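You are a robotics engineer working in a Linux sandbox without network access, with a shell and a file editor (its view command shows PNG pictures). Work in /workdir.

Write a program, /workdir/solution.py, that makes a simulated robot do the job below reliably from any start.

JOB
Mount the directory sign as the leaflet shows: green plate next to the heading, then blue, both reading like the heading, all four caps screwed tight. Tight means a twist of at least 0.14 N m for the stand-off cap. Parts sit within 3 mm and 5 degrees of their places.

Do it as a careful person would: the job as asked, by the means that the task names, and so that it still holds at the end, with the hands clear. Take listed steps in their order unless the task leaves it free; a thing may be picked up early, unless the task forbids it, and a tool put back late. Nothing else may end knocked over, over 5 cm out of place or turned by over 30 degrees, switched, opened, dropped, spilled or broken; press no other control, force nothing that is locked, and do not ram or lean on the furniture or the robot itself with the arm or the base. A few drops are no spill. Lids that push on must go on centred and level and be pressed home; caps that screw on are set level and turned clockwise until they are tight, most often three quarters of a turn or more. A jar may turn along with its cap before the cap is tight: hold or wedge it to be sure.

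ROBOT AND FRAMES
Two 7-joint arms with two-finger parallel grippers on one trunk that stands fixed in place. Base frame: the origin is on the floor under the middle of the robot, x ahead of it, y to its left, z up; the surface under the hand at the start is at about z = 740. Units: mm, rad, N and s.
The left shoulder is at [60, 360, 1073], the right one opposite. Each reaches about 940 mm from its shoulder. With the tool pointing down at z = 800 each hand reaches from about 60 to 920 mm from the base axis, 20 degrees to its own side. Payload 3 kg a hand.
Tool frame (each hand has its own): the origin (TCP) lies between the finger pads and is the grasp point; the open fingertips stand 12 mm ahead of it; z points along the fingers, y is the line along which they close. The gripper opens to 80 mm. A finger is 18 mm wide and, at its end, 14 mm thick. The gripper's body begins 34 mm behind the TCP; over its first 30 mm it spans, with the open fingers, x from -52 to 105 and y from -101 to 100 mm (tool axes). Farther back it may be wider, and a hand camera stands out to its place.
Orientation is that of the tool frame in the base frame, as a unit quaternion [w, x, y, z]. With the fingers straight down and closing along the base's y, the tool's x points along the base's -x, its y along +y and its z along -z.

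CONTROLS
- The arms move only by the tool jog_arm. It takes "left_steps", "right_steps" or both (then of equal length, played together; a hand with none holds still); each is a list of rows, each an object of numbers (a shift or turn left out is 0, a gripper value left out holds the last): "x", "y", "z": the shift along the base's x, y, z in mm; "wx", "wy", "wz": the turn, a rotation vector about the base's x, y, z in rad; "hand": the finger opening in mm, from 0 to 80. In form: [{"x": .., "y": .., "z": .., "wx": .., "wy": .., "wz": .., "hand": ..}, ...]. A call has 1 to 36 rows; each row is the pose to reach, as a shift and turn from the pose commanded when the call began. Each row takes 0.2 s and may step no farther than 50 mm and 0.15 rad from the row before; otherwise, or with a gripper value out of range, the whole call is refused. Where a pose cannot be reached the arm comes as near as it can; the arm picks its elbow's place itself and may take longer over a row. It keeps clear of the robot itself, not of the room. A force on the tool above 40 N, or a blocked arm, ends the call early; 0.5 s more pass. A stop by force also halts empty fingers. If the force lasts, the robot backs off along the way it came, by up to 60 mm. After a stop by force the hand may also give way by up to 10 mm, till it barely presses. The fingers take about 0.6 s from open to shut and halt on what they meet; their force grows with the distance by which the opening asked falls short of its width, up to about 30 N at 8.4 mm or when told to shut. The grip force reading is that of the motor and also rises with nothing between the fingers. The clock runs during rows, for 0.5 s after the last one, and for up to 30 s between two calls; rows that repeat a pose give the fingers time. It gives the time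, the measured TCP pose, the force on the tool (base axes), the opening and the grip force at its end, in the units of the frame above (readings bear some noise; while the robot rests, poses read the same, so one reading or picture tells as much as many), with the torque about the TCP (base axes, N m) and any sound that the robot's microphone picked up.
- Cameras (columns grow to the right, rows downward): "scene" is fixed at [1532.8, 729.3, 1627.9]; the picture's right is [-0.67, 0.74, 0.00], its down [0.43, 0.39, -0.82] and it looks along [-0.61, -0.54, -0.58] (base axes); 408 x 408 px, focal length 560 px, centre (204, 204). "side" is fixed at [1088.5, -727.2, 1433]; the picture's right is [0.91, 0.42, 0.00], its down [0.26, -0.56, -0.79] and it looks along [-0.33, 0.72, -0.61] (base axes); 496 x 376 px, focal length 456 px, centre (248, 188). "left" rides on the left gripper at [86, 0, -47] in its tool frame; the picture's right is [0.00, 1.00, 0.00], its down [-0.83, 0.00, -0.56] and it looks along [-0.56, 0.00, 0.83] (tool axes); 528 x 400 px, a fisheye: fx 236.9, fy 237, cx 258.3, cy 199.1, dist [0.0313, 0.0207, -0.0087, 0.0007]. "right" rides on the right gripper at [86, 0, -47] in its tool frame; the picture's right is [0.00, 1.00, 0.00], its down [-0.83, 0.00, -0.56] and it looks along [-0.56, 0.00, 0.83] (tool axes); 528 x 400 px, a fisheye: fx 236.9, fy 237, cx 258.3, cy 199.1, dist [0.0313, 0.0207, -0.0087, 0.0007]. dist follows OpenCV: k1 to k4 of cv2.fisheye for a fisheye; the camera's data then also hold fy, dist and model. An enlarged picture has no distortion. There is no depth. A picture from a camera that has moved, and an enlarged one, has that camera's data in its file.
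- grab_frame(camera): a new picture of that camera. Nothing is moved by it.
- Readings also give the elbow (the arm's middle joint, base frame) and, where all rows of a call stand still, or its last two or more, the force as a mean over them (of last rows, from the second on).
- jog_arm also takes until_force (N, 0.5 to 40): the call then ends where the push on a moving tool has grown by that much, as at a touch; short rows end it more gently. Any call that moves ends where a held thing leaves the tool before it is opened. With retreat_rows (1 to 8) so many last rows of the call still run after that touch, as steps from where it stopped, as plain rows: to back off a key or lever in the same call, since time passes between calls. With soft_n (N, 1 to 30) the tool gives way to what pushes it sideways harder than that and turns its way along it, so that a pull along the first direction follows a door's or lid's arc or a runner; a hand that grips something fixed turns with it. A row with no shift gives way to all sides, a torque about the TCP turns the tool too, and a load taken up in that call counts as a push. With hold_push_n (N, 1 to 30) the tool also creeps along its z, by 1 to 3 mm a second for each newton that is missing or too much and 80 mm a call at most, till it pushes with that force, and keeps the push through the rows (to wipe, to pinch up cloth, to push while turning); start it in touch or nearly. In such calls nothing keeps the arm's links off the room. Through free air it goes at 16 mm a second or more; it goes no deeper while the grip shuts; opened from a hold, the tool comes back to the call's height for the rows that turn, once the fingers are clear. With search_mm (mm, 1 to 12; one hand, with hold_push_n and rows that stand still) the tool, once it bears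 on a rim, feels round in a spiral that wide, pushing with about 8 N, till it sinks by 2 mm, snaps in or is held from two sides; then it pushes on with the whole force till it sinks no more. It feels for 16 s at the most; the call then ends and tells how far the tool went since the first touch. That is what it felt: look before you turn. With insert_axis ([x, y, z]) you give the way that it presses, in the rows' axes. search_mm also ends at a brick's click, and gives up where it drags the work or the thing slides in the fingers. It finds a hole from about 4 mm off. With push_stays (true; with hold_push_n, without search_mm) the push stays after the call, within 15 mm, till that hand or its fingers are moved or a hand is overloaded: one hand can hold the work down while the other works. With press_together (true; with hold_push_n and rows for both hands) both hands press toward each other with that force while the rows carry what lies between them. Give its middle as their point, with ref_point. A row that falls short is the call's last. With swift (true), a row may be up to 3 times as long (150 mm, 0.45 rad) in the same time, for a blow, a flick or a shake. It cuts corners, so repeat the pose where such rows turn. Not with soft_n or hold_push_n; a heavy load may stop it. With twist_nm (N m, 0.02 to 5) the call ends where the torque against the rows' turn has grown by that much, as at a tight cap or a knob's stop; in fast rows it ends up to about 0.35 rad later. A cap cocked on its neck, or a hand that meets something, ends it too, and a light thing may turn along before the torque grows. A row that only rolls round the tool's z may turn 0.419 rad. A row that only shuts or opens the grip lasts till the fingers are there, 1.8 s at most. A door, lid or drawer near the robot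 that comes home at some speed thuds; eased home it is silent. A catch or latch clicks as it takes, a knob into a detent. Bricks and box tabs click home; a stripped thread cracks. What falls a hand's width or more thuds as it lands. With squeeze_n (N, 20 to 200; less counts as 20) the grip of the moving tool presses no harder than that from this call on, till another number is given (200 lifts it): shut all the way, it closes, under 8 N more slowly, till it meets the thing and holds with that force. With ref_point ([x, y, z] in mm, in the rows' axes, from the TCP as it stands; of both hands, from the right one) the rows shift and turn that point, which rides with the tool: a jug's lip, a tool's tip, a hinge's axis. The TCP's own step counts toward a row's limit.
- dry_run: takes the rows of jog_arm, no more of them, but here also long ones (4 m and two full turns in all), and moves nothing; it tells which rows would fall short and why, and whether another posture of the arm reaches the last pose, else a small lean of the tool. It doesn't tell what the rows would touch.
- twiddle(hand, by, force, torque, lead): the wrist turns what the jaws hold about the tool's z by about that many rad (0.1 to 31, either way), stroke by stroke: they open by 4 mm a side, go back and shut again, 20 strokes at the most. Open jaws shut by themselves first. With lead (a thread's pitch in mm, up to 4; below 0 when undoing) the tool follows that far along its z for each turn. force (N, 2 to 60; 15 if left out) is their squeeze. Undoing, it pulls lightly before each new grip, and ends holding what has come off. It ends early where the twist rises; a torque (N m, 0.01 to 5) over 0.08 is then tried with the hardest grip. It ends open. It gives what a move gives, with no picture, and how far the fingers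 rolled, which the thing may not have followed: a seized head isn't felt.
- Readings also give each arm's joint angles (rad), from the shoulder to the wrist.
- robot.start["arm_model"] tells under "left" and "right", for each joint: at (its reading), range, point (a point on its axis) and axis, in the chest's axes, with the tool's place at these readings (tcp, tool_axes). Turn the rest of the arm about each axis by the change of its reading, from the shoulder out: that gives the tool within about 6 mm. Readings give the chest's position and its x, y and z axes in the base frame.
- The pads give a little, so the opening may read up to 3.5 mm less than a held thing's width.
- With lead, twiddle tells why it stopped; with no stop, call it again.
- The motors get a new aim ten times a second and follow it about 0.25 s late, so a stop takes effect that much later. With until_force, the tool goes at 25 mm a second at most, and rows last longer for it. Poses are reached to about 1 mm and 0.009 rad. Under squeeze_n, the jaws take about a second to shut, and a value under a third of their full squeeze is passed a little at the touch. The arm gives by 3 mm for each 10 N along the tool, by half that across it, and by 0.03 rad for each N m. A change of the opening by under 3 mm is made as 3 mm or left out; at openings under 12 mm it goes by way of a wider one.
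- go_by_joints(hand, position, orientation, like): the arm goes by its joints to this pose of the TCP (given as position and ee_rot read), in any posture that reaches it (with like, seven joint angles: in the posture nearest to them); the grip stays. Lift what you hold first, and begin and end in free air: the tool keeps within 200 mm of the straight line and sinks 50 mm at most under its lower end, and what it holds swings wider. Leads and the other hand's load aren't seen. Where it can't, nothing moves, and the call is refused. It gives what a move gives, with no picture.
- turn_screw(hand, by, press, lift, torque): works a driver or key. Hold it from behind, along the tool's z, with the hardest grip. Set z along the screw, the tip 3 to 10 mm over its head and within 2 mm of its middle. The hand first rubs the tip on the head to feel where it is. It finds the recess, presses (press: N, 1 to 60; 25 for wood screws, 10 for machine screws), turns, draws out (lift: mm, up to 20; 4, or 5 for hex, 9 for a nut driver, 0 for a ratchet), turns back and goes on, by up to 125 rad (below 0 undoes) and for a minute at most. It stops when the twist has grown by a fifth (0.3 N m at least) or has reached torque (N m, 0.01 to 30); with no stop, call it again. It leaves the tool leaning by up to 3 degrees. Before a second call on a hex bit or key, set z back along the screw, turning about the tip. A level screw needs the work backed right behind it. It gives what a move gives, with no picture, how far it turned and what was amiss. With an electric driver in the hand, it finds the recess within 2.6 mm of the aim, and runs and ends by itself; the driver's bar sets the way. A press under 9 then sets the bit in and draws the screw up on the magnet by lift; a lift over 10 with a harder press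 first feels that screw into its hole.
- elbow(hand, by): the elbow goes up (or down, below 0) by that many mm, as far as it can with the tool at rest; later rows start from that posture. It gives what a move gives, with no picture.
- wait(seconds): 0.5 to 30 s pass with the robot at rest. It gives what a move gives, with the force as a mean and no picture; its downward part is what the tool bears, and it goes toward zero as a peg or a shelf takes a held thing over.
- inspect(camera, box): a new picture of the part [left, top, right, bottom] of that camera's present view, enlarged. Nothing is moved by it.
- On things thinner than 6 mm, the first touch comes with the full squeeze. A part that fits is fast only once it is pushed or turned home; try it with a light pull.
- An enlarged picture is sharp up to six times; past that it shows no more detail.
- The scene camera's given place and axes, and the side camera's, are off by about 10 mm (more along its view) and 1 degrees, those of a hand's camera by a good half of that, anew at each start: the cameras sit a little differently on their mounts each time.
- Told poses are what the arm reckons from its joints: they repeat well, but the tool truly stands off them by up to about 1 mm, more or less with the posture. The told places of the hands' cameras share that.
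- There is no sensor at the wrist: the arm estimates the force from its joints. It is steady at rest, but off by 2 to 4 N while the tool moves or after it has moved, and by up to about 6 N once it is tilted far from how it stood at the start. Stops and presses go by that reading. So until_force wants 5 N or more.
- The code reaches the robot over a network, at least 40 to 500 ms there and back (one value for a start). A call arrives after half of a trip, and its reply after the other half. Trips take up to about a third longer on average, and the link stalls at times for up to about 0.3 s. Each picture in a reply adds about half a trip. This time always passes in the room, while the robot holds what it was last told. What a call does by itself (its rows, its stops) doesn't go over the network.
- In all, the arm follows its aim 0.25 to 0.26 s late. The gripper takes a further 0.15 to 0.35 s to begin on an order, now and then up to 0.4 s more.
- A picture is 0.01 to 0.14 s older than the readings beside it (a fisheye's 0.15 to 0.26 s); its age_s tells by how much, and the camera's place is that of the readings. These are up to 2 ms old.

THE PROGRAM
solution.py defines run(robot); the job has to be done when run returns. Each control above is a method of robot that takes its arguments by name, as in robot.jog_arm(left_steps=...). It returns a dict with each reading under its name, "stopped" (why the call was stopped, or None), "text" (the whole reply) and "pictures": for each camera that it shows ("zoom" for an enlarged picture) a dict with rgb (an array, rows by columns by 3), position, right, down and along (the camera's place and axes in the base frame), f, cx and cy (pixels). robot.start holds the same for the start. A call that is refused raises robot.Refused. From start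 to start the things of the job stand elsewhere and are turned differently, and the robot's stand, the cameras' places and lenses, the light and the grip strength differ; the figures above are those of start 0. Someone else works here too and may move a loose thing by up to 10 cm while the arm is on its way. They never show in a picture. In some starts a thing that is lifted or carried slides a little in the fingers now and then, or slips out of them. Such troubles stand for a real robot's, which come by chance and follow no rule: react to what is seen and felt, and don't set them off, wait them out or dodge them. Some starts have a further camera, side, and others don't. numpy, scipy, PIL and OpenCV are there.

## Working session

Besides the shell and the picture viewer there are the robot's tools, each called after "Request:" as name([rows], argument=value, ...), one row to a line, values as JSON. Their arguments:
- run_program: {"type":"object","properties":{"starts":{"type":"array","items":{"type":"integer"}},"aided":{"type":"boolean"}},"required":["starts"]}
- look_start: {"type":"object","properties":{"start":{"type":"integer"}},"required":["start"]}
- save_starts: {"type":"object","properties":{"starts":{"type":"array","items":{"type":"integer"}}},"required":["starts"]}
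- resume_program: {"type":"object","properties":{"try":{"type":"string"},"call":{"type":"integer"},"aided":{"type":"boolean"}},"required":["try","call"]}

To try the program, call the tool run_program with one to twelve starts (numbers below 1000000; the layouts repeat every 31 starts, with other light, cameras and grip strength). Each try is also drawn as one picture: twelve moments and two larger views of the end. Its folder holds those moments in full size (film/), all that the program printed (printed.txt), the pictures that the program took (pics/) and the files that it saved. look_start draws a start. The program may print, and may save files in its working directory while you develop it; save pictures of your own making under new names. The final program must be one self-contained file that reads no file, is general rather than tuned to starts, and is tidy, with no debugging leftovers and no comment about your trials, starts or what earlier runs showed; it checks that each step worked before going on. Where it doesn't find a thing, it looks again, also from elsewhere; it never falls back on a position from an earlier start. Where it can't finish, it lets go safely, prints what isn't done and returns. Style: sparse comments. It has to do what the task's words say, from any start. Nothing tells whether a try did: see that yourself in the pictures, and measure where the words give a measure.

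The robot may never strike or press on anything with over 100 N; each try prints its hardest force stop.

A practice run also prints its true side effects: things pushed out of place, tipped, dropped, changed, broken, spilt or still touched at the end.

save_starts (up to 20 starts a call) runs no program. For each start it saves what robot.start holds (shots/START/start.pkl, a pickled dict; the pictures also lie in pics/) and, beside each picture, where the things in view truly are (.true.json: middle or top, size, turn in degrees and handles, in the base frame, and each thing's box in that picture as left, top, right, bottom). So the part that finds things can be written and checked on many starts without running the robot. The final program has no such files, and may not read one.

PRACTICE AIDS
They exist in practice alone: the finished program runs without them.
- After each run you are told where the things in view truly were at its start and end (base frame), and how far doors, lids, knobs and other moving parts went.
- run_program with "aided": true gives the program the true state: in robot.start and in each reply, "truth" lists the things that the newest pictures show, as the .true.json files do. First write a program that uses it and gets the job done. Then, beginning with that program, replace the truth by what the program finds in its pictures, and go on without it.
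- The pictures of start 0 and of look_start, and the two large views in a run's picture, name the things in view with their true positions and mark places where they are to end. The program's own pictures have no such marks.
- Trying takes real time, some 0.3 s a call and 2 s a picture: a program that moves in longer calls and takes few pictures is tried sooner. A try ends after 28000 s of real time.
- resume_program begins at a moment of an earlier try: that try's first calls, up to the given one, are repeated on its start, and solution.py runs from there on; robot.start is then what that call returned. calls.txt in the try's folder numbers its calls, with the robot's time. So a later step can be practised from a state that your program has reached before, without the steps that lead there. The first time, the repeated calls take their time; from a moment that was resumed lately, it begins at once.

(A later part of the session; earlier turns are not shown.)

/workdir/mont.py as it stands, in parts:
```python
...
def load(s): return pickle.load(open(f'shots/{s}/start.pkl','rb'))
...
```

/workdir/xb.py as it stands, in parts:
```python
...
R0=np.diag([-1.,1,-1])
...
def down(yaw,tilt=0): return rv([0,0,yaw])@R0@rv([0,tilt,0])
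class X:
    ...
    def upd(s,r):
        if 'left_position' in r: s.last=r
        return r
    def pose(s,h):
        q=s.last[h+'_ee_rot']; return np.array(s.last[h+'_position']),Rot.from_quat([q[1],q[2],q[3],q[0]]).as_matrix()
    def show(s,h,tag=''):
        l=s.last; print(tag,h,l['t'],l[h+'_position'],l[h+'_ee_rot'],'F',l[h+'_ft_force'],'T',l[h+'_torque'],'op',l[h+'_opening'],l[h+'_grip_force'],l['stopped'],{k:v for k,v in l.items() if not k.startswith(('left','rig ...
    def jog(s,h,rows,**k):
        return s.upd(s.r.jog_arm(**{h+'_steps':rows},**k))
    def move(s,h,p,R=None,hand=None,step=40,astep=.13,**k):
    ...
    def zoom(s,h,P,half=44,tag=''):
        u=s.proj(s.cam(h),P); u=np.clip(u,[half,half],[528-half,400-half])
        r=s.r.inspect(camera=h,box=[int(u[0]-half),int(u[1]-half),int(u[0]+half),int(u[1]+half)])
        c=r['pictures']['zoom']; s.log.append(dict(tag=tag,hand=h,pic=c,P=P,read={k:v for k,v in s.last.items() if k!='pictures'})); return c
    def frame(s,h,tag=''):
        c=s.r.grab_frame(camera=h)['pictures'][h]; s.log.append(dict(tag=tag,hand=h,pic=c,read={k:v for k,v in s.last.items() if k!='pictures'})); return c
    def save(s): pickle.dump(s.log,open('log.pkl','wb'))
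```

View /workdir/v/a.png

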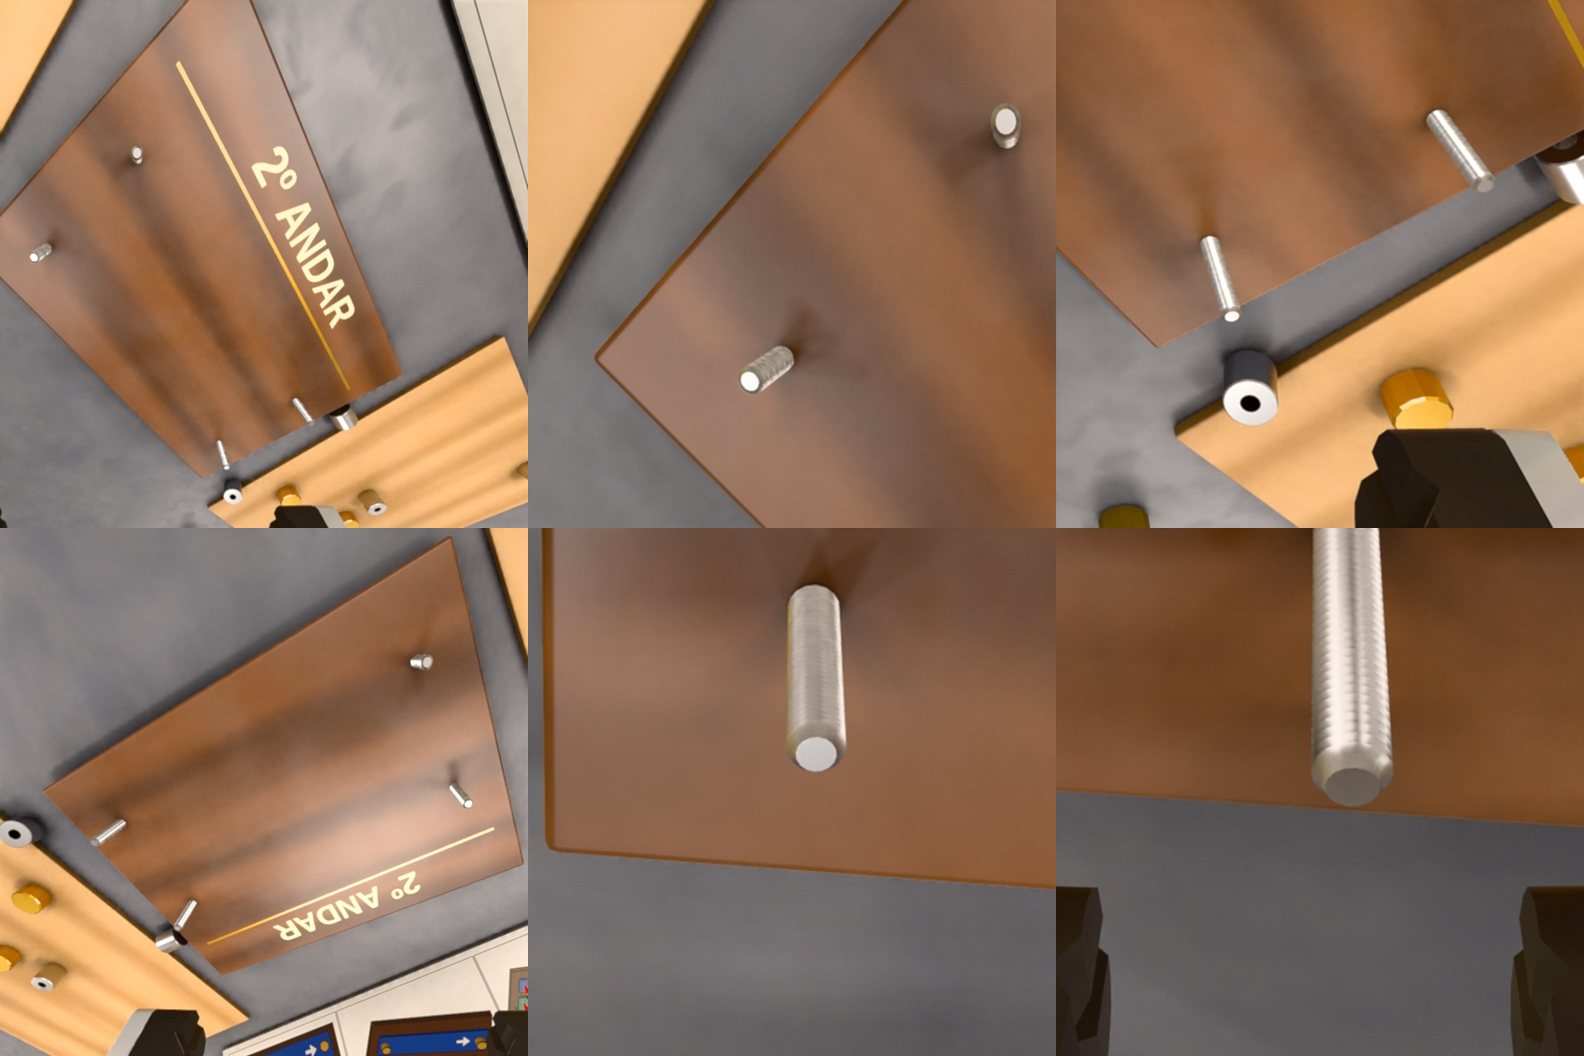

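```bash
cd /workdir; python3 - <<'E'
import pickle,numpy as np,cv2
from PIL import Image
L=pickle.load(open('runs/004_start0/log.pkl','rb'))
a=np.radians(85); u=np.array([np.cos(a),np.sin(a),0]); v=np.array([-np.sin(a),np.cos(a),0]); C=np.array([662,-22,755.])
out=[]
for i in (1,3,11,17):
    c=L[i]['pic']; R=np.array([c['right'],c['down'],c['along']])
    U,V=np.meshgrid(np.arange(-160,160,.5),np.arange(120,-120,-.5))
    P=C+U[...,None]*u+V[...,None]*v
    q=(P-c['position'])@R.T
    im=cv2.remap(c['rgb'],(c['f']*q[...,0]/q[...,2]+c['cx']).astype('f'),(c['f']*q[...,1]/q[...,2]+c['cy']).astype('f'),1)
    for x in range(-160,160,20):
        for y in range(-120,121,20): cv2.circle(im,(int((x+160)*2),int((120-y)*2)),1,(0,255,255) if x and y else (255,0,0),-1)
    out.append(im)
Image.fromarray(np.vstack([np.hstack(out[:2]),np.hstack(out[2:])])).save('v/a.png')
E
```

```text
(no output)
```

View /workdir/v/a.png

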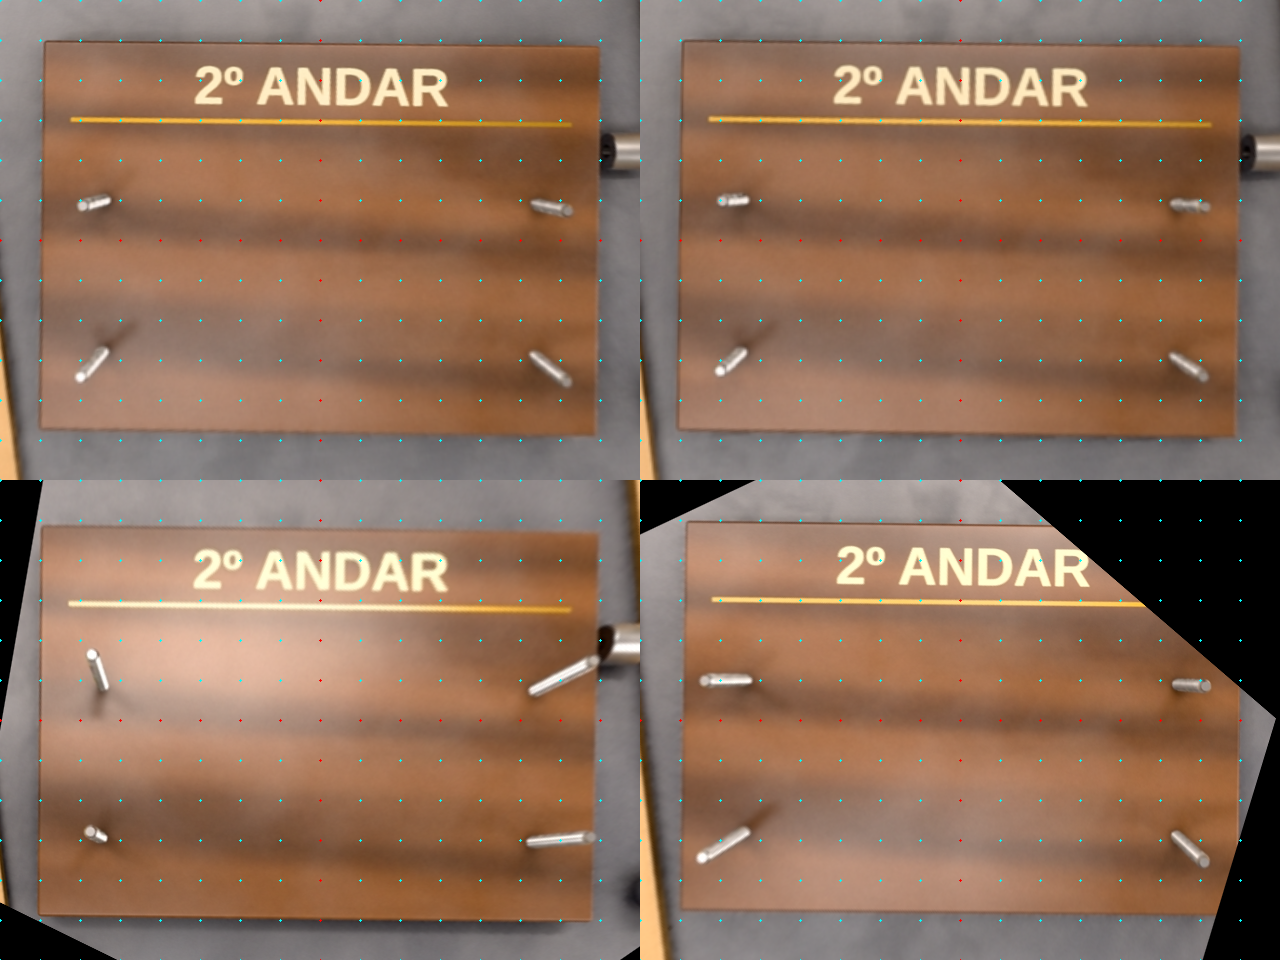

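```bash
cd /workdir; cat > vis0.py <<'E'
import numpy as np, cv2
from scipy.spatial.transform import Rotation as Rot
np.set_printoptions(precision=3,suppress=True,linewidth=170)
Z=np.array([0,0,1.])
def rv(v): return cv2.Rodrigues(np.asarray(v,float))[0]
def unit(v): return v/np.linalg.norm(v,axis=-1,keepdims=True)
class View:
    def __init__(s,c):
        s.rgb=c['rgb']; s.f=c['f']; s.c=np.array([c['cx'],c['cy']])
        u,_,vt=np.linalg.svd(np.array([c['right'],c['down'],c['along']])); s.R0=u@vt; s.p0=np.array(c['position'],float)
        s.img=cv2.GaussianBlur(s.rgb.astype('f'),(0,0),0.8); s.set(np.zeros(8))
    def set(s,k):
        s.p=s.p0+s.R0.T@k[:3]; s.R=rv(k[3:6])@s.R0; s.ff=s.f*(1+k[6]); s.cc=s.c+k[7]
    def px(s,P):
        q=(P-s.p)@s.R.T; return s.ff*q[...,:2]/q[...,2:]+s.cc
def seg(a,b,n):
    t=(np.arange(n)+.5)[:,None]/n; return a+(b-a)*t, np.tile(unit(b-a),(n,1))
def arc(c,e1,e2,r,a0,a1,n):
    a=(a0+(a1-a0)*(np.arange(n)+.5)/n)[:,None]; return c+r*(np.cos(a)*e1+np.sin(a)*e2), -np.sin(a)*e1+np.cos(a)*e2
def cat(l): return np.vstack([a for a,b in l]),np.vstack([b for a,b in l])
def match(v,P,T,r):
    q=v.px(P); t=unit(v.px(P+.1*T)-q); n=np.c_[-t[:,1],t[:,0]]
    s=np.arange(-r-1,r+1.01,.5); g=0
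    for k in(-1,0,1):
        m=(q[:,None]+k*1.2*t[:,None]+s[None,:,None]*n[:,None]).astype('f')
        g=g+cv2.remap(v.img,m[...,0],m[...,1],1,borderMode=1)/3
    d=np.linalg.norm(g[:,2:]-g[:,:-2],axis=2); s=s[1:-1]
    peak=(d[:,1:-1]>=d[:,2:])&(d[:,1:-1]>=d[:,:-2])
    sc=peak*d[:,1:-1]/(d[:,1:-1]+10)*np.exp(-.5*(s[1:-1]/r)**2)
    j=sc.argmax(1)+1; i=np.arange(len(q)); a,b,c=d[i,j-1],d[i,j],d[i,j+1]
    o=s[j]+.25*(a-c)/np.minimum(a-2*b+c,-1e-6)
    w=(sc.max(1)>0)*(b>2.5)*b/(b+10)*np.all((q>r+2)&(q<526-r),1)
    return q+np.clip(o,-r,r)[:,None]*n,n,w
def fit(views,model,x0,sig,radii):
    x=np.array(x0,float); sig=np.array(sig,float); fr=np.flatnonzero(sig)
    for r in radii:
        M=[match(v,*model(x,v),r) for v in views]; W=np.concatenate([m[2] for m in M])
        def res(x): return np.concatenate([((v.px(model(x,v)[0])-m[0])*m[1]).sum(1) for v,m in zip(views,M)])
        e=res(x); J=np.stack([(res(x+np.eye(len(x))[i]*sig[i]*1e-3)-e)*1e3 for i in fr],1); d=np.zeros(len(fr)); pr=(x-x0)[fr]/sig[fr]
        for _ in range(6):
            w=W/(1+((e+J@d)/(.3*r))**2); H=J.T@(J*w[:,None])+np.eye(len(fr)); d=-np.linalg.solve(H,J.T@(w*e)+pr)
        x[fr]+=d*sig[fr]
    e=res(x); sd=np.zeros(len(x)); sd[fr]=np.sqrt(np.diag(np.linalg.inv(H)))*sig[fr]
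    return x,sd,np.median(np.abs(e[W>0]))
def draw(v,P,z=1):
    im=cv2.resize(v.rgb,None,fx=z,fy=z,interpolation=2).copy()
    for q in v.px(P):
        if np.abs(q).max()<2000: cv2.circle(im,tuple(int(round(a)) for a in (q+.5)*z-.5),0 if z==1 else 1,(0,255,0),-1)
    return im
E
cat > b1.py <<'E'
from vis0 import *
import pickle
from PIL import Image
L=pickle.load(open('runs/004_start0/log.pkl','rb'))
V=[View(l['pic']) for l in L if l['pic']['rgb'].shape[0]==528]
def model(x,v):
    v.set(x[:8]); cx,cy,a,su,v1,v2,zt,zp,lv,lh,lw,r,rt,ch=x[8:]
    u=np.array([np.cos(a),np.sin(a),0]); w=np.array([-u[1],u[0],0]); C=np.array([cx,cy,zp]); o=[]
    for s in(-1,1):
        o.append(seg(C+(lv+s*lw/2)*w-lh*u,C+(lv+s*lw/2)*w+lh*u,30))
        o.append(seg(C+(lv-.4)*w+s*lh*u,C+(lv+.4)*w+s*lh*u,3))
        for vv in(v1,v2):
            B=C+s*su*u+vv*w; T=B+Z*(zt-zp); d=v.p-B; d[2]=0; D=np.linalg.norm(d); e1=d/D; e2=np.cross(Z,e1); ph=np.arccos(min(r/D,1))
            for k in(-1,1):
                e=r*(np.cos(ph)*e1+k*np.sin(ph)*e2); o.append(seg(B+e,T-ch*Z+e,12))
            o.append(arc(B,e1,e2,r,-1.2,1.2,8)); o.append(arc(T,e1,e2,rt,0,6.283,16))
    return cat(o)
x0=np.r_[np.zeros(8),662,-22,np.radians(84.5),108,18,-58,789,755,58,126,2.4,3,2,1]
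sig=np.r_[5,5,5,.01,.01,.01,0,0,3,3,.02,0,0,0,0,0,0,0,0,0,0,0]
x,sd,m=fit(V[:-2],model,x0,sig,[14,12,10,8,6,5,4,3]); print(x,m)
sig=np.r_[5,5,5,.01,.01,.01,0,.5,3,3,.02,1,1,1,1,1,0,1,1,.5,.5,0]
x,sd,m=fit(V,model,x,sig,[8,6,5,4,3,3,2,2,2]); print(x,'\n',sd,m)
ims=[draw(v,model(x,v)[0]) for v in V]
Image.fromarray(np.vstack([np.hstack(ims[3:6]),np.hstack(ims[-3:])])).save('v/a.png')
sig=np.r_[np.zeros(8),2,2,np.zeros(12)]
for v in V:
    y,sd,m=fit([v],model,x,sig,[4,3,2,2]); print((y-x)[8:10],m)
E
python3 b1.py
```

```text
[  0.057   3.113   0.999  -0.007  -0.002   0.011   0.      0.    661.713 -22.464   1.483 108.     18.    -58.    789.    755.     58.    126.      2.4     3.      2.
   1.   ] 0.6147377919731041
[ -0.023   2.566   1.495  -0.006  -0.      0.005   0.     -0.315 662.222 -22.594   1.477 107.551  18.09  -57.614 787.91  756.386  58.    124.718   2.336   2.955   1.982
   1.   ] 
 [0.084 0.2   0.232 0.    0.001 0.001 0.    0.071 0.077 0.035 0.001 0.055 0.05  0.078 0.3   0.31  0.    0.142 0.067 0.013 0.015 0.   ] 0.31128559313500453
[ 0.105 -0.156] 0.23610946602407826
[-0.019 -0.298] 0.26566741851233694
[ 0.015 -0.009] 0.17680551039514342
[-0.012  0.087] 0.24453063031814098
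[-0.156 -0.21 ] 0.18328084103434347
[-0.065  0.174] 0.1919924904383258
[ 0.209 -0.022] 0.2942520296667494
[0.068 0.072] 0.39097950220305816
[ 0.029 -0.134] 0.3332889132653344
[-0.06  -0.044] 0.22688982622359352
[0.001 0.004] 0.23101202106405
[ 0.009 -0.335] 0.2971431520532828
[0.001 0.033] 0.24802371901641412
[-0.002 -0.003] 0.1188664897812213
[-0.001 -0.006] 0.31857575650277925
```

View /workdir/v/a.png

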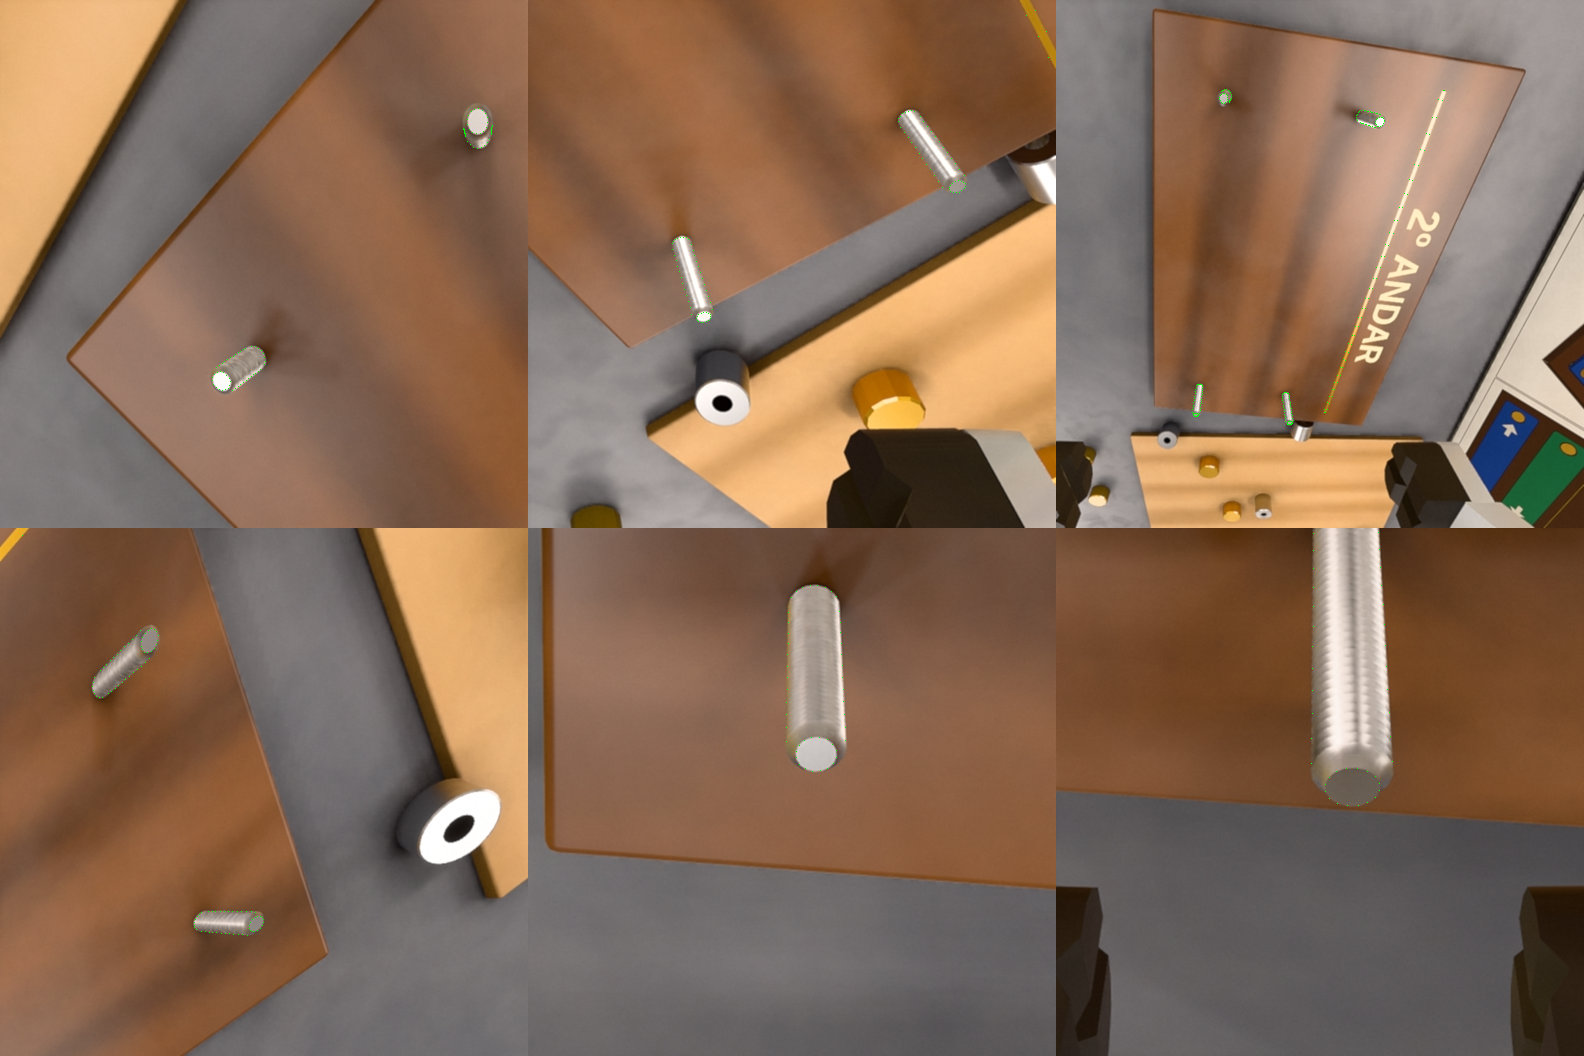

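```bash
cd /workdir; cat > e2.py <<'E'
def run(robot):
    x=X(robot)
    try: go(x,robot)
    finally: x.save()
def go(x,robot):
    a=1.477; u=np.array([np.cos(a),np.sin(a),0]); v=np.array([-np.sin(a),np.cos(a),0]); C=np.array([662.2,-22.6,0]); Z=np.array([0,0,1.])
    def exact(h,p,R,tol=.4):
        for i in range(5):
            x.move(h,p,R)
            if np.abs(x.pose(h)[0]-p).max()<tol: break
    def tr(n): return [(t['centre'],t['yaw'],t['tilt']) for t in x.last['truth'] if t['name']==n]
    def pick(h,P,R,op,sq):
        x.move(h,[P[0],P[1],840],R,hand=op); x.zoom(h,P,44,'pre')
        exact(h,P,R); x.zoom(h,P-5*Z,50,'at')
        x.jog(h,[{'hand':0}],squeeze_n=sq); x.show(h,'grip')
        x.move(h,[P[0],P[1],840],R); x.show(h,'lift')
    x.move('right',[560,-400,1050])
    h='left'
    for B,S,off in(([662,267,762.],C+108*u+18*v,0),([524,340,762.],C-108*u+18*v,2.5)):
        R=down(-.5); pick(h,np.array(B),R,40,20); R=down(-1.2)
        x.move(h,S+840*Z,R); exact(h,S+810*Z+[off,0,0],R); x.zoom(h,S+796*Z,50,'held')
        x.move(h,S+775*Z+[off,0,0],R,step=3,until_force=6); x.show(h,'down')
        if x.last['stopped']:
            x.jog(h,[{}]*3,hold_push_n=8,search_mm=4); x.show(h,'search'); print(x.last['text'][-300:])
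        x.jog(h,[{'hand':30}]*3); x.move(h,S+850*Z,R); x.zoom(h,S+775*Z,50,'on'); print(tr('stand-off barrel'))
    x.move(h,[600,350,950],down(0))
    h='right'; R=down(np.radians(182)); P=np.array([654+22,-270+.8,760.5])
    x.move(h,[600,-300,950],down(1.5)); x.move(h,[676,-270,950],R); x.zoom(h,P,130,'plate')
    pick(h,P,R,76,200); x.frame(h,'plate'); x.zoom(h,[654+108,-266,840],44,'hole'); x.zoom(h,[700,-268,840],130,'heldplate')
    R=down(a); S=C+18*v-22*u
    x.move(h,S+840*Z,R); exact(h,S+797*Z,R); x.show(h,'over'); x.frame(h,'plate'); x.zoom(h,S-86*u+797*Z,44,'hole')
    x.move(h,S+778*Z,R,step=3,until_force=6); x.show(h,'down')
    if x.pose(h)[0][2]>783:
        x.jog(h,[{}]*3,hold_push_n=8,search_mm=4); x.show(h,'search')
    x.jog(h,[{'hand':64}]*3); x.move(h,S+900*Z,R); x.zoom(h,S+780*Z,130,'on'); print(tr('green door plate'),tr('directory panel'))
    x.move(h,[560,-400,950],down(0))
    h='left'
    for B,S in(([698,286,761.],C+108*u+18*v),([724,200,761.],C-108*u+18*v)):
        R=down(-.5); x.move(h,[B[0],B[1],850],R); pick(h,np.array(B),R,44,20); R=down(-1.2)
        x.move(h,S+840*Z,R); exact(h,S+810*Z,R); x.zoom(h,S+796*Z,50,'heldcap')
        x.move(h,S+795*Z,R,step=2,until_force=6); x.show(h,'down'); x.zoom(h,S+790*Z,50,'heldcap')
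        for k in range(3):
            x.upd(robot.twiddle(hand=h,by=12,force=20,torque=.2,lead=1)); x.show(h,'twiddle'); x.zoom(h,S+785*Z,50,'tw'); print(tr('stand-off cap'),tr('directory panel'))
        x.move(h,S+850*Z); x.zoom(h,S+775*Z,50,'on')
E
cat xb.py e2.py > solution.py
```

```text
(no output)
```

Request:
run_program(starts=[0], aided=true)

```text
start 0: the program ran to its end; ended at 402 s after 119 calls; force stops 0; side effects: none; picture: runs/005_start0/film.png
truly, at the start (base frame, mm): directory panel middle [662.0, -22.0, 764.0], turned 85.0 degrees; stand-off barrel middle [524.0, 340.0, 756.0], turned 65.0 degrees; stand-off barrel middle [632.0, 139.0, 749.0], turned -5.0 degrees; stand-off barrel middle [662.0, 267.0, 756.0], turned -81.0 degrees; stand-off barrel middle [763.0, 151.0, 753.0], turned -177.0 degrees; green door plate middle [654.0, -270.0, 760.0], turned -178.0 degrees; blue door plate middle [658.0, -366.0, 760.0], turned -178.0 degrees; stand-off cap middle [858.0, 197.0, 747.0], turned 45.0 degrees; stand-off cap middle [854.0, 269.0, 747.0], turned -27.0 degrees; stand-off cap middle [724.0, 200.0, 753.0], turned -8.0 degrees; stand-off cap middle [698.0, 286.0, 753.0], turned 91.0 degrees; stand-off board middle [653.0, 285.0, 743.0], turned 91.0 degrees; directory leaflet middle [381.0, 14.0, 873.0], turned 91.0 degrees; plate board middle [656.0, -318.0, 749.0], turned 92.0 degrees
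truly, at the end (base frame, mm): directory panel middle [661.0, -19.0, 764.0], turned 84.0 degrees; stand-off barrel middle [633.0, -125.0, 767.0], turned 26.0 degrees; stand-off barrel middle [632.0, 139.0, 749.0], turned -5.0 degrees; stand-off barrel middle [654.0, 90.0, 767.0], turned -121.0 degrees; stand-off barrel middle [763.0, 151.0, 753.0], turned -177.0 degrees; green door plate middle [643.0, -17.0, 779.0], turned 84.0 degrees; blue door plate middle [658.0, -366.0, 760.0], turned -178.0 degrees; stand-off cap middle [858.0, 197.0, 747.0], turned 45.0 degrees; stand-off cap middle [854.0, 269.0, 747.0], turned -27.0 degrees; stand-off cap middle [632.0, -125.0, 789.0], turned 126.0 degrees; stand-off cap middle [654.0, 90.0, 789.0], turned 46.0 degrees; plate board middle [656.0, -318.0, 749.0], turned 92.0 degrees; printed yellow t-shirt middle [679.0, -563.0, 772.0], its own corners (two of the hem, then the upper outer ends) [[675.0, -484.0, 741.0], [683.0, -556.0, 741.0], [581.0, -612.0, 741.0], [756.0, -508.0, 741.0]], the middle of its top edge [657.0, -647.0, 745.0], 20% lying open; directory leaflet middle [381.0, 14.0, 873.0], turned 91.0 degrees; stand-off board middle [653.0, 285.0, 743.0], turned 91.0 degrees
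3.6, 89.5, 799.6] [-0.004, -0.699, 0.715, 0.002] F [-1.0, 0.2, -0.4] T [-0.02, -0.19, 0.06] op 34.2 0.1 None {'fingers rolled': 9.983, 'strokes': 8}
[([858.0, 197.0, 747.0], 45.0, 0), ([854.0, 269.0, 747.0], -27.0, 0), ([724.0, 200.0, 753.0], -8.0, 0), ([654.0, 89.0, 789.0], 46.0, 0)] [([661.0, -20.0, 764.0], 85.0, 0)]
twiddle left 231.8 [653.9, 91.8, 799.3] [0.0, 0.783, 0.623, -0.001] F [-0.5, 0.1, 0.4] T [-0.07, -0.21, 0.15] op 33.9 0.1 the twist at the wrist rose to the torque asked for {'fingers rolled': 0.035, 'strokes': 2}
[([858.0, 197.0, 747.0], 45.0, 0), ([854.0, 269.0, 747.0], -27.0, 0), ([724.0, 200.0, 753.0], -8.0, 0), ([654.0, 89.0, 789.0], 46.0, 0)] [([662.0, -20.0, 764.0], 85.0, 0)]
grip left 244.1 [723.7, 199.8, 760.3] [-0.003, 0.247, 0.969, -0.001] F [0.4, 0.1, -0.3] T [0.03, -0.11, 0.03] op 21.4 17.7 None {}
lift left 245.1 [724.2, 199.3, 840.7] [0.003, 0.247, 0.969, 0.0] F [0.9, -1.4, -0.7] T [0.28, -0.18, 0.13] op 21.4 17.5 None {}
down left 252.4 [634.4, -128.6, 803.1] [0.0, 0.566, 0.825, 0.002] F [0.1, 0.3, 0.6] T [0.02, 0.06, 0.18] op 21.4 17.6 stopped in row 7 (left hand): the force on the tool changed by as much as was asked; the commanded pose now lies on the row's line, as far along as the tool got {'stopped in row 7 (left hand)': "the force on the tool changed by as much as was asked; the commanded pose now lies on the row's line, as far along as the tool got"}
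twiddle left 292.6 [632.4, -126.2, 801.6] [-0.003, 0.951, -0.311, 0.003] F [0.2, 0.1, -0.8] T [0.02, -0.06, -0.02] op 34.2 0.0 None {'fingers rolled': 12.008, 'strokes': 5}
[([858.0, 197.0, 747.0], 45.0, 0), ([854.0, 269.0, 747.0], -27.0, 0), ([633.0, -126.0, 791.0], -15.0, 0), ([654.0, 89.0, 789.0], 46.0, 0)] [([661.0, -20.0, 764.0], 85.0, 0)]
twiddle left 347.4 [632.5, -125.9, 800.7] [-0.004, 0.711, 0.703, 0.007] F [-0.8, 0.1, 0.1] T [0.0, -0.22, 0.13] op 33.9 0.1 the twist at the wrist rose to the torque asked for {'fingers rolled': 10.018, 'strokes': 6}
[([858.0, 197.0, 747.0], 45.0, 0), ([854.0, 269.0, 747.0], -27.0, 0), ([633.0, -126.0, 789.0], 127.0, 0), ([654.0, 90.0, 789.0], 46.0, 0)] [([661.0, -20.0, 764.0], 85.0, 0)]
twiddle left 400.3 [632.5, -125.7, 803.0] [-0.013, 0.877, -0.481, -0.004] F [-0.5, -0.3, -0.3] T [0.02, -0.22, -0.03] op 33.9 0.2 None {'fingers rolled': 12.008, 'strokes': 6}
[([858.0, 197.0, 747.0], 45.0, 0), ([854.0, 269.0, 747.0], -27.0, 0), ([632.0, -125.0, 789.0], 126.0, 0), ([654.0, 90.0, 789.0], 46.0, 0)] [([661.0, -19.0, 764.0], 84.0, 0)]
```

```bash
cd /workdir; cut -c1-260 runs/005_start0/printed.txt | head -32; python3 - <<'E'
import pickle,numpy as np
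from PIL import Image
L=pickle.load(open('runs/005_start0/log.pkl','rb'))
print([(i,l['tag']) for i,l in enumerate(L)])
E
cat > sh.py <<'E'
import pickle,sys,numpy as np,cv2
from PIL import Image
L=pickle.load(open(sys.argv[1]+'/log.pkl','rb')); n=int(sys.argv[2]); w=int(sys.argv[3])
ims=[]
for i in sys.argv[4:]:
    a=L[int(i)]['pic']['rgb']; b=np.zeros((528,528,3),'uint8'); b[:a.shape[0],:a.shape[1]]=a; b=cv2.resize(b,(w,w),interpolation=3); cv2.putText(b,i+' '+L[int(i)]['tag'],(3,14),0,.5,(0,255,0)); ims.append(b)
while len(ims)%n: ims.append(ims[0]*0)
Image.fromarray(np.vstack([np.hstack(ims[i:i+n]) for i in range(0,len(ims),n)])).save('v/a.png')
E
python3 sh.py runs/005_start0 4 380 1 2 3 8 9 11 12 13 14 15 16 18 19 20 22 23
```

```text
grip left 7.1 [661.6, 266.7, 761.5] [0.0, 0.247, 0.969, 0.0] F [-0.7, 1.0, 0.5] T [-0.01, -0.03, 0.13] op 18.6 18.3 None {}
lift left 8.2 [661.4, 267.2, 840.2] [0.0, 0.247, 0.969, -0.001] F [0.0, -0.5, -1.5] T [-0.01, -0.17, 0.16] op 18.6 18.3 None {}
down left 14.4 [653.8, 85.6, 804.5] [-0.003, 0.566, 0.824, -0.002] F [0.4, -0.8, 0.6] T [0.1, -0.04, 0.19] op 18.6 17.7 stopped in row 4 (left hand): the force on the tool changed by as much as was asked; the commanded pose now lies on the row's line, as far a
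search left 24.7 [654.9, 85.9, 771.4] [-0.001, 0.565, 0.825, 0.0] F [-1.0, -0.1, 0.5] T [-0.02, -0.22, 0.11] op 18.6 17.8 stopped in row 3 (left hand): it sank and bears again, or is held from two sides; the commanded pose is now the measured one {'the left to
[3.491, -3.316]
the left tool went since the first touch: [0.9, -0.4, -1.0]
chest position: [0.2, -0.0, 1073.0]
chest axes: [[1.0, 0.0, 0.0], [0.0, 1.0, 0.0], [0.0, 0.0, 1.0]]
stopped in row 3 (left hand): it sank and bears again, or is held from two sides; the commanded pose is now the measured one
[([524.0, 340.0, 756.0], 65.0, 0), ([632.0, 139.0, 749.0], -5.0, 90), ([655.0, 87.0, 767.0], -121.0, 0), ([763.0, 151.0, 753.0], -177.0, 21)]
grip left 35.8 [523.4, 340.2, 762.5] [0.001, 0.245, 0.969, -0.001] F [-0.2, -0.6, 0.4] T [0.16, -0.12, 0.15] op 18.6 18.2 None {}
lift left 36.9 [523.8, 339.7, 839.3] [0.002, 0.245, 0.97, 0.002] F [-0.2, -0.5, -1.0] T [0.26, -0.09, 0.12] op 18.6 18.6 None {}
down left 46.4 [637.0, -128.3, 805.3] [0.0, 0.567, 0.824, 0.0] F [-0.5, 0.4, 0.0] T [0.0, -0.13, 0.19] op 18.6 18.3 stopped in row 4 (left hand): the force on the tool changed by as much as was asked; the commanded pose now lies on the row's line, as far along
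search left 53.4 [634.1, -128.0, 772.8] [0.001, 0.564, 0.826, 0.0] F [-1.3, -0.5, 3.1] T [0.07, -0.03, 0.25] op 18.6 17.9 stopped in row 3 (left hand): it sank and bears again, or is held from two sides; the commanded pose is now the measured one {'the left to
3.491, -2.793]
the left tool went since the first touch: [-2.6, 0.2, -32.4]
chest position: [0.2, -0.0, 1073.0]
chest axes: [[1.0, 0.0, 0.0], [0.0, 1.0, 0.0], [0.0, 0.0, 1.0]]
stopped in row 3 (left hand): it sank and bears again, or is held from two sides; the commanded pose is now the measured one
[([635.0, -128.0, 767.0], 26.0, 0), ([632.0, 139.0, 749.0], -5.0, 90), ([655.0, 87.0, 767.0], -121.0, 0), ([763.0, 151.0, 753.0], -177.0, 21)]
grip right 71.3 [675.9, -269.7, 760.5] [-0.002, 1.0, 0.018, -0.002] F [-0.6, 1.8, 0.3] T [-0.23, 0.06, 0.22] op 53.4 29.5 None {}
lift right 72.5 [675.7, -269.3, 839.6] [0.0, 1.0, 0.018, 0.001] F [-0.5, 1.5, -2.2] T [-0.05, -0.06, 0.14] op 53.4 30.2 None {}
over right 81.1 [642.1, -43.4, 796.3] [0.003, -0.671, 0.741, 0.003] F [-1.0, 3.8, -0.7] T [-0.29, -0.26, 0.14] op 53.4 29.9 None {}
down right 83.8 [642.6, -43.0, 780.0] [0.0, -0.671, 0.741, 0.0] F [-0.3, 0.5, 1.2] T [0.1, -0.1, 0.1] op 53.4 29.2 stopped in row 7 (right hand): the force on the tool changed by as much as was asked; the commanded pose now lies on the row's line, as far along
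[([644.0, -20.0, 779.0], 84.0, 0)] [([662.0, -23.0, 764.0], 84.0, 0)]
grip left 99.7 [697.4, 285.8, 760.8] [0.0, 0.248, 0.969, 0.002] F [0.1, 0.5, 0.3] T [-0.02, -0.1, 0.03] op 21.4 17.8 None {}
lift left 100.7 [698.5, 286.0, 839.5] [0.0, 0.247, 0.969, -0.002] F [0.5, 0.7, -0.4] T [0.01, -0.04, 0.18] op 21.4 17.3 None {}
down left 109.2 [653.9, 86.2, 799.7] [0.0, 0.567, 0.824, 0.001] F [0.8, 0.6, 0.3] T [-0.02, -0.1, 0.25] op 21.4 17.7 stopped in row 8 (left hand): the force on the tool changed by as much as was asked; the commanded pose now lies on the row's line, as far alon
twiddle left 149.3 [652.7, 87.0, 798.0] [-0.002, 0.949, -0.314, -0.003] F [-0.2, -0.6, 0.8] T [0.19, -0.08, 0.26] op 34.2 0.0 None {'fingers rolled': 12.008, 'strokes': 5}
[([858.0, 197.0, 747.0], 45.0, 0), ([854.0, 269.0, 747.0], -27.0, 0), ([724.0, 200.0, 753.0], -8.0, 0), ([653.0, 87.0, 790.0], 83.0, 0)] [([661.0, -23.0, 764.0], 85.0, 0)]
twiddle left 211.4 [653.6, 89.5, 799.6] [-0.004, -0.699, 0.715, 0.002] F [-1.0, 0.2, -0.4] T [-0.02, -0.19, 0.06] op 34.2 0.1 None {'fingers rolled': 9.983, 'strokes': 8}
[([858.0, 197.0, 747.0], 45.0, 0), ([854.0, 269.0, 747.0], -27.0, 0), ([724.0, 200.0, 753.0], -8.0, 0), ([654.0, 89.0, 789.0], 46.0, 0)] [([661.0, -20.0, 764.0], 85.0, 0)]
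[(0, 'pre'), (1, 'at'), (2, 'held'), (3, 'on'), (4, 'pre'), (5, 'at'), (6, 'held'), (7, 'on'), (8, 'plate'), (9, 'pre'), (10, 'at'), (11, 'plate'), (12, 'hole'), (13, 'heldplate'), (14, 'plate'), (15, 'hole'), (16, 'on'), (17, 'pre'), (18, 'at'), (19, 'heldcap'), (20, 'heldcap'), (21, 'tw'), (22, 'tw'), (23, 'tw'), (24, 'on'), (25, 'pre'), (26, 'at'), (27, 'heldcap'), (28, 'heldcap'), (29, 'tw'), (30, 'tw'), (31, 'tw'), (32, 'on')]
```

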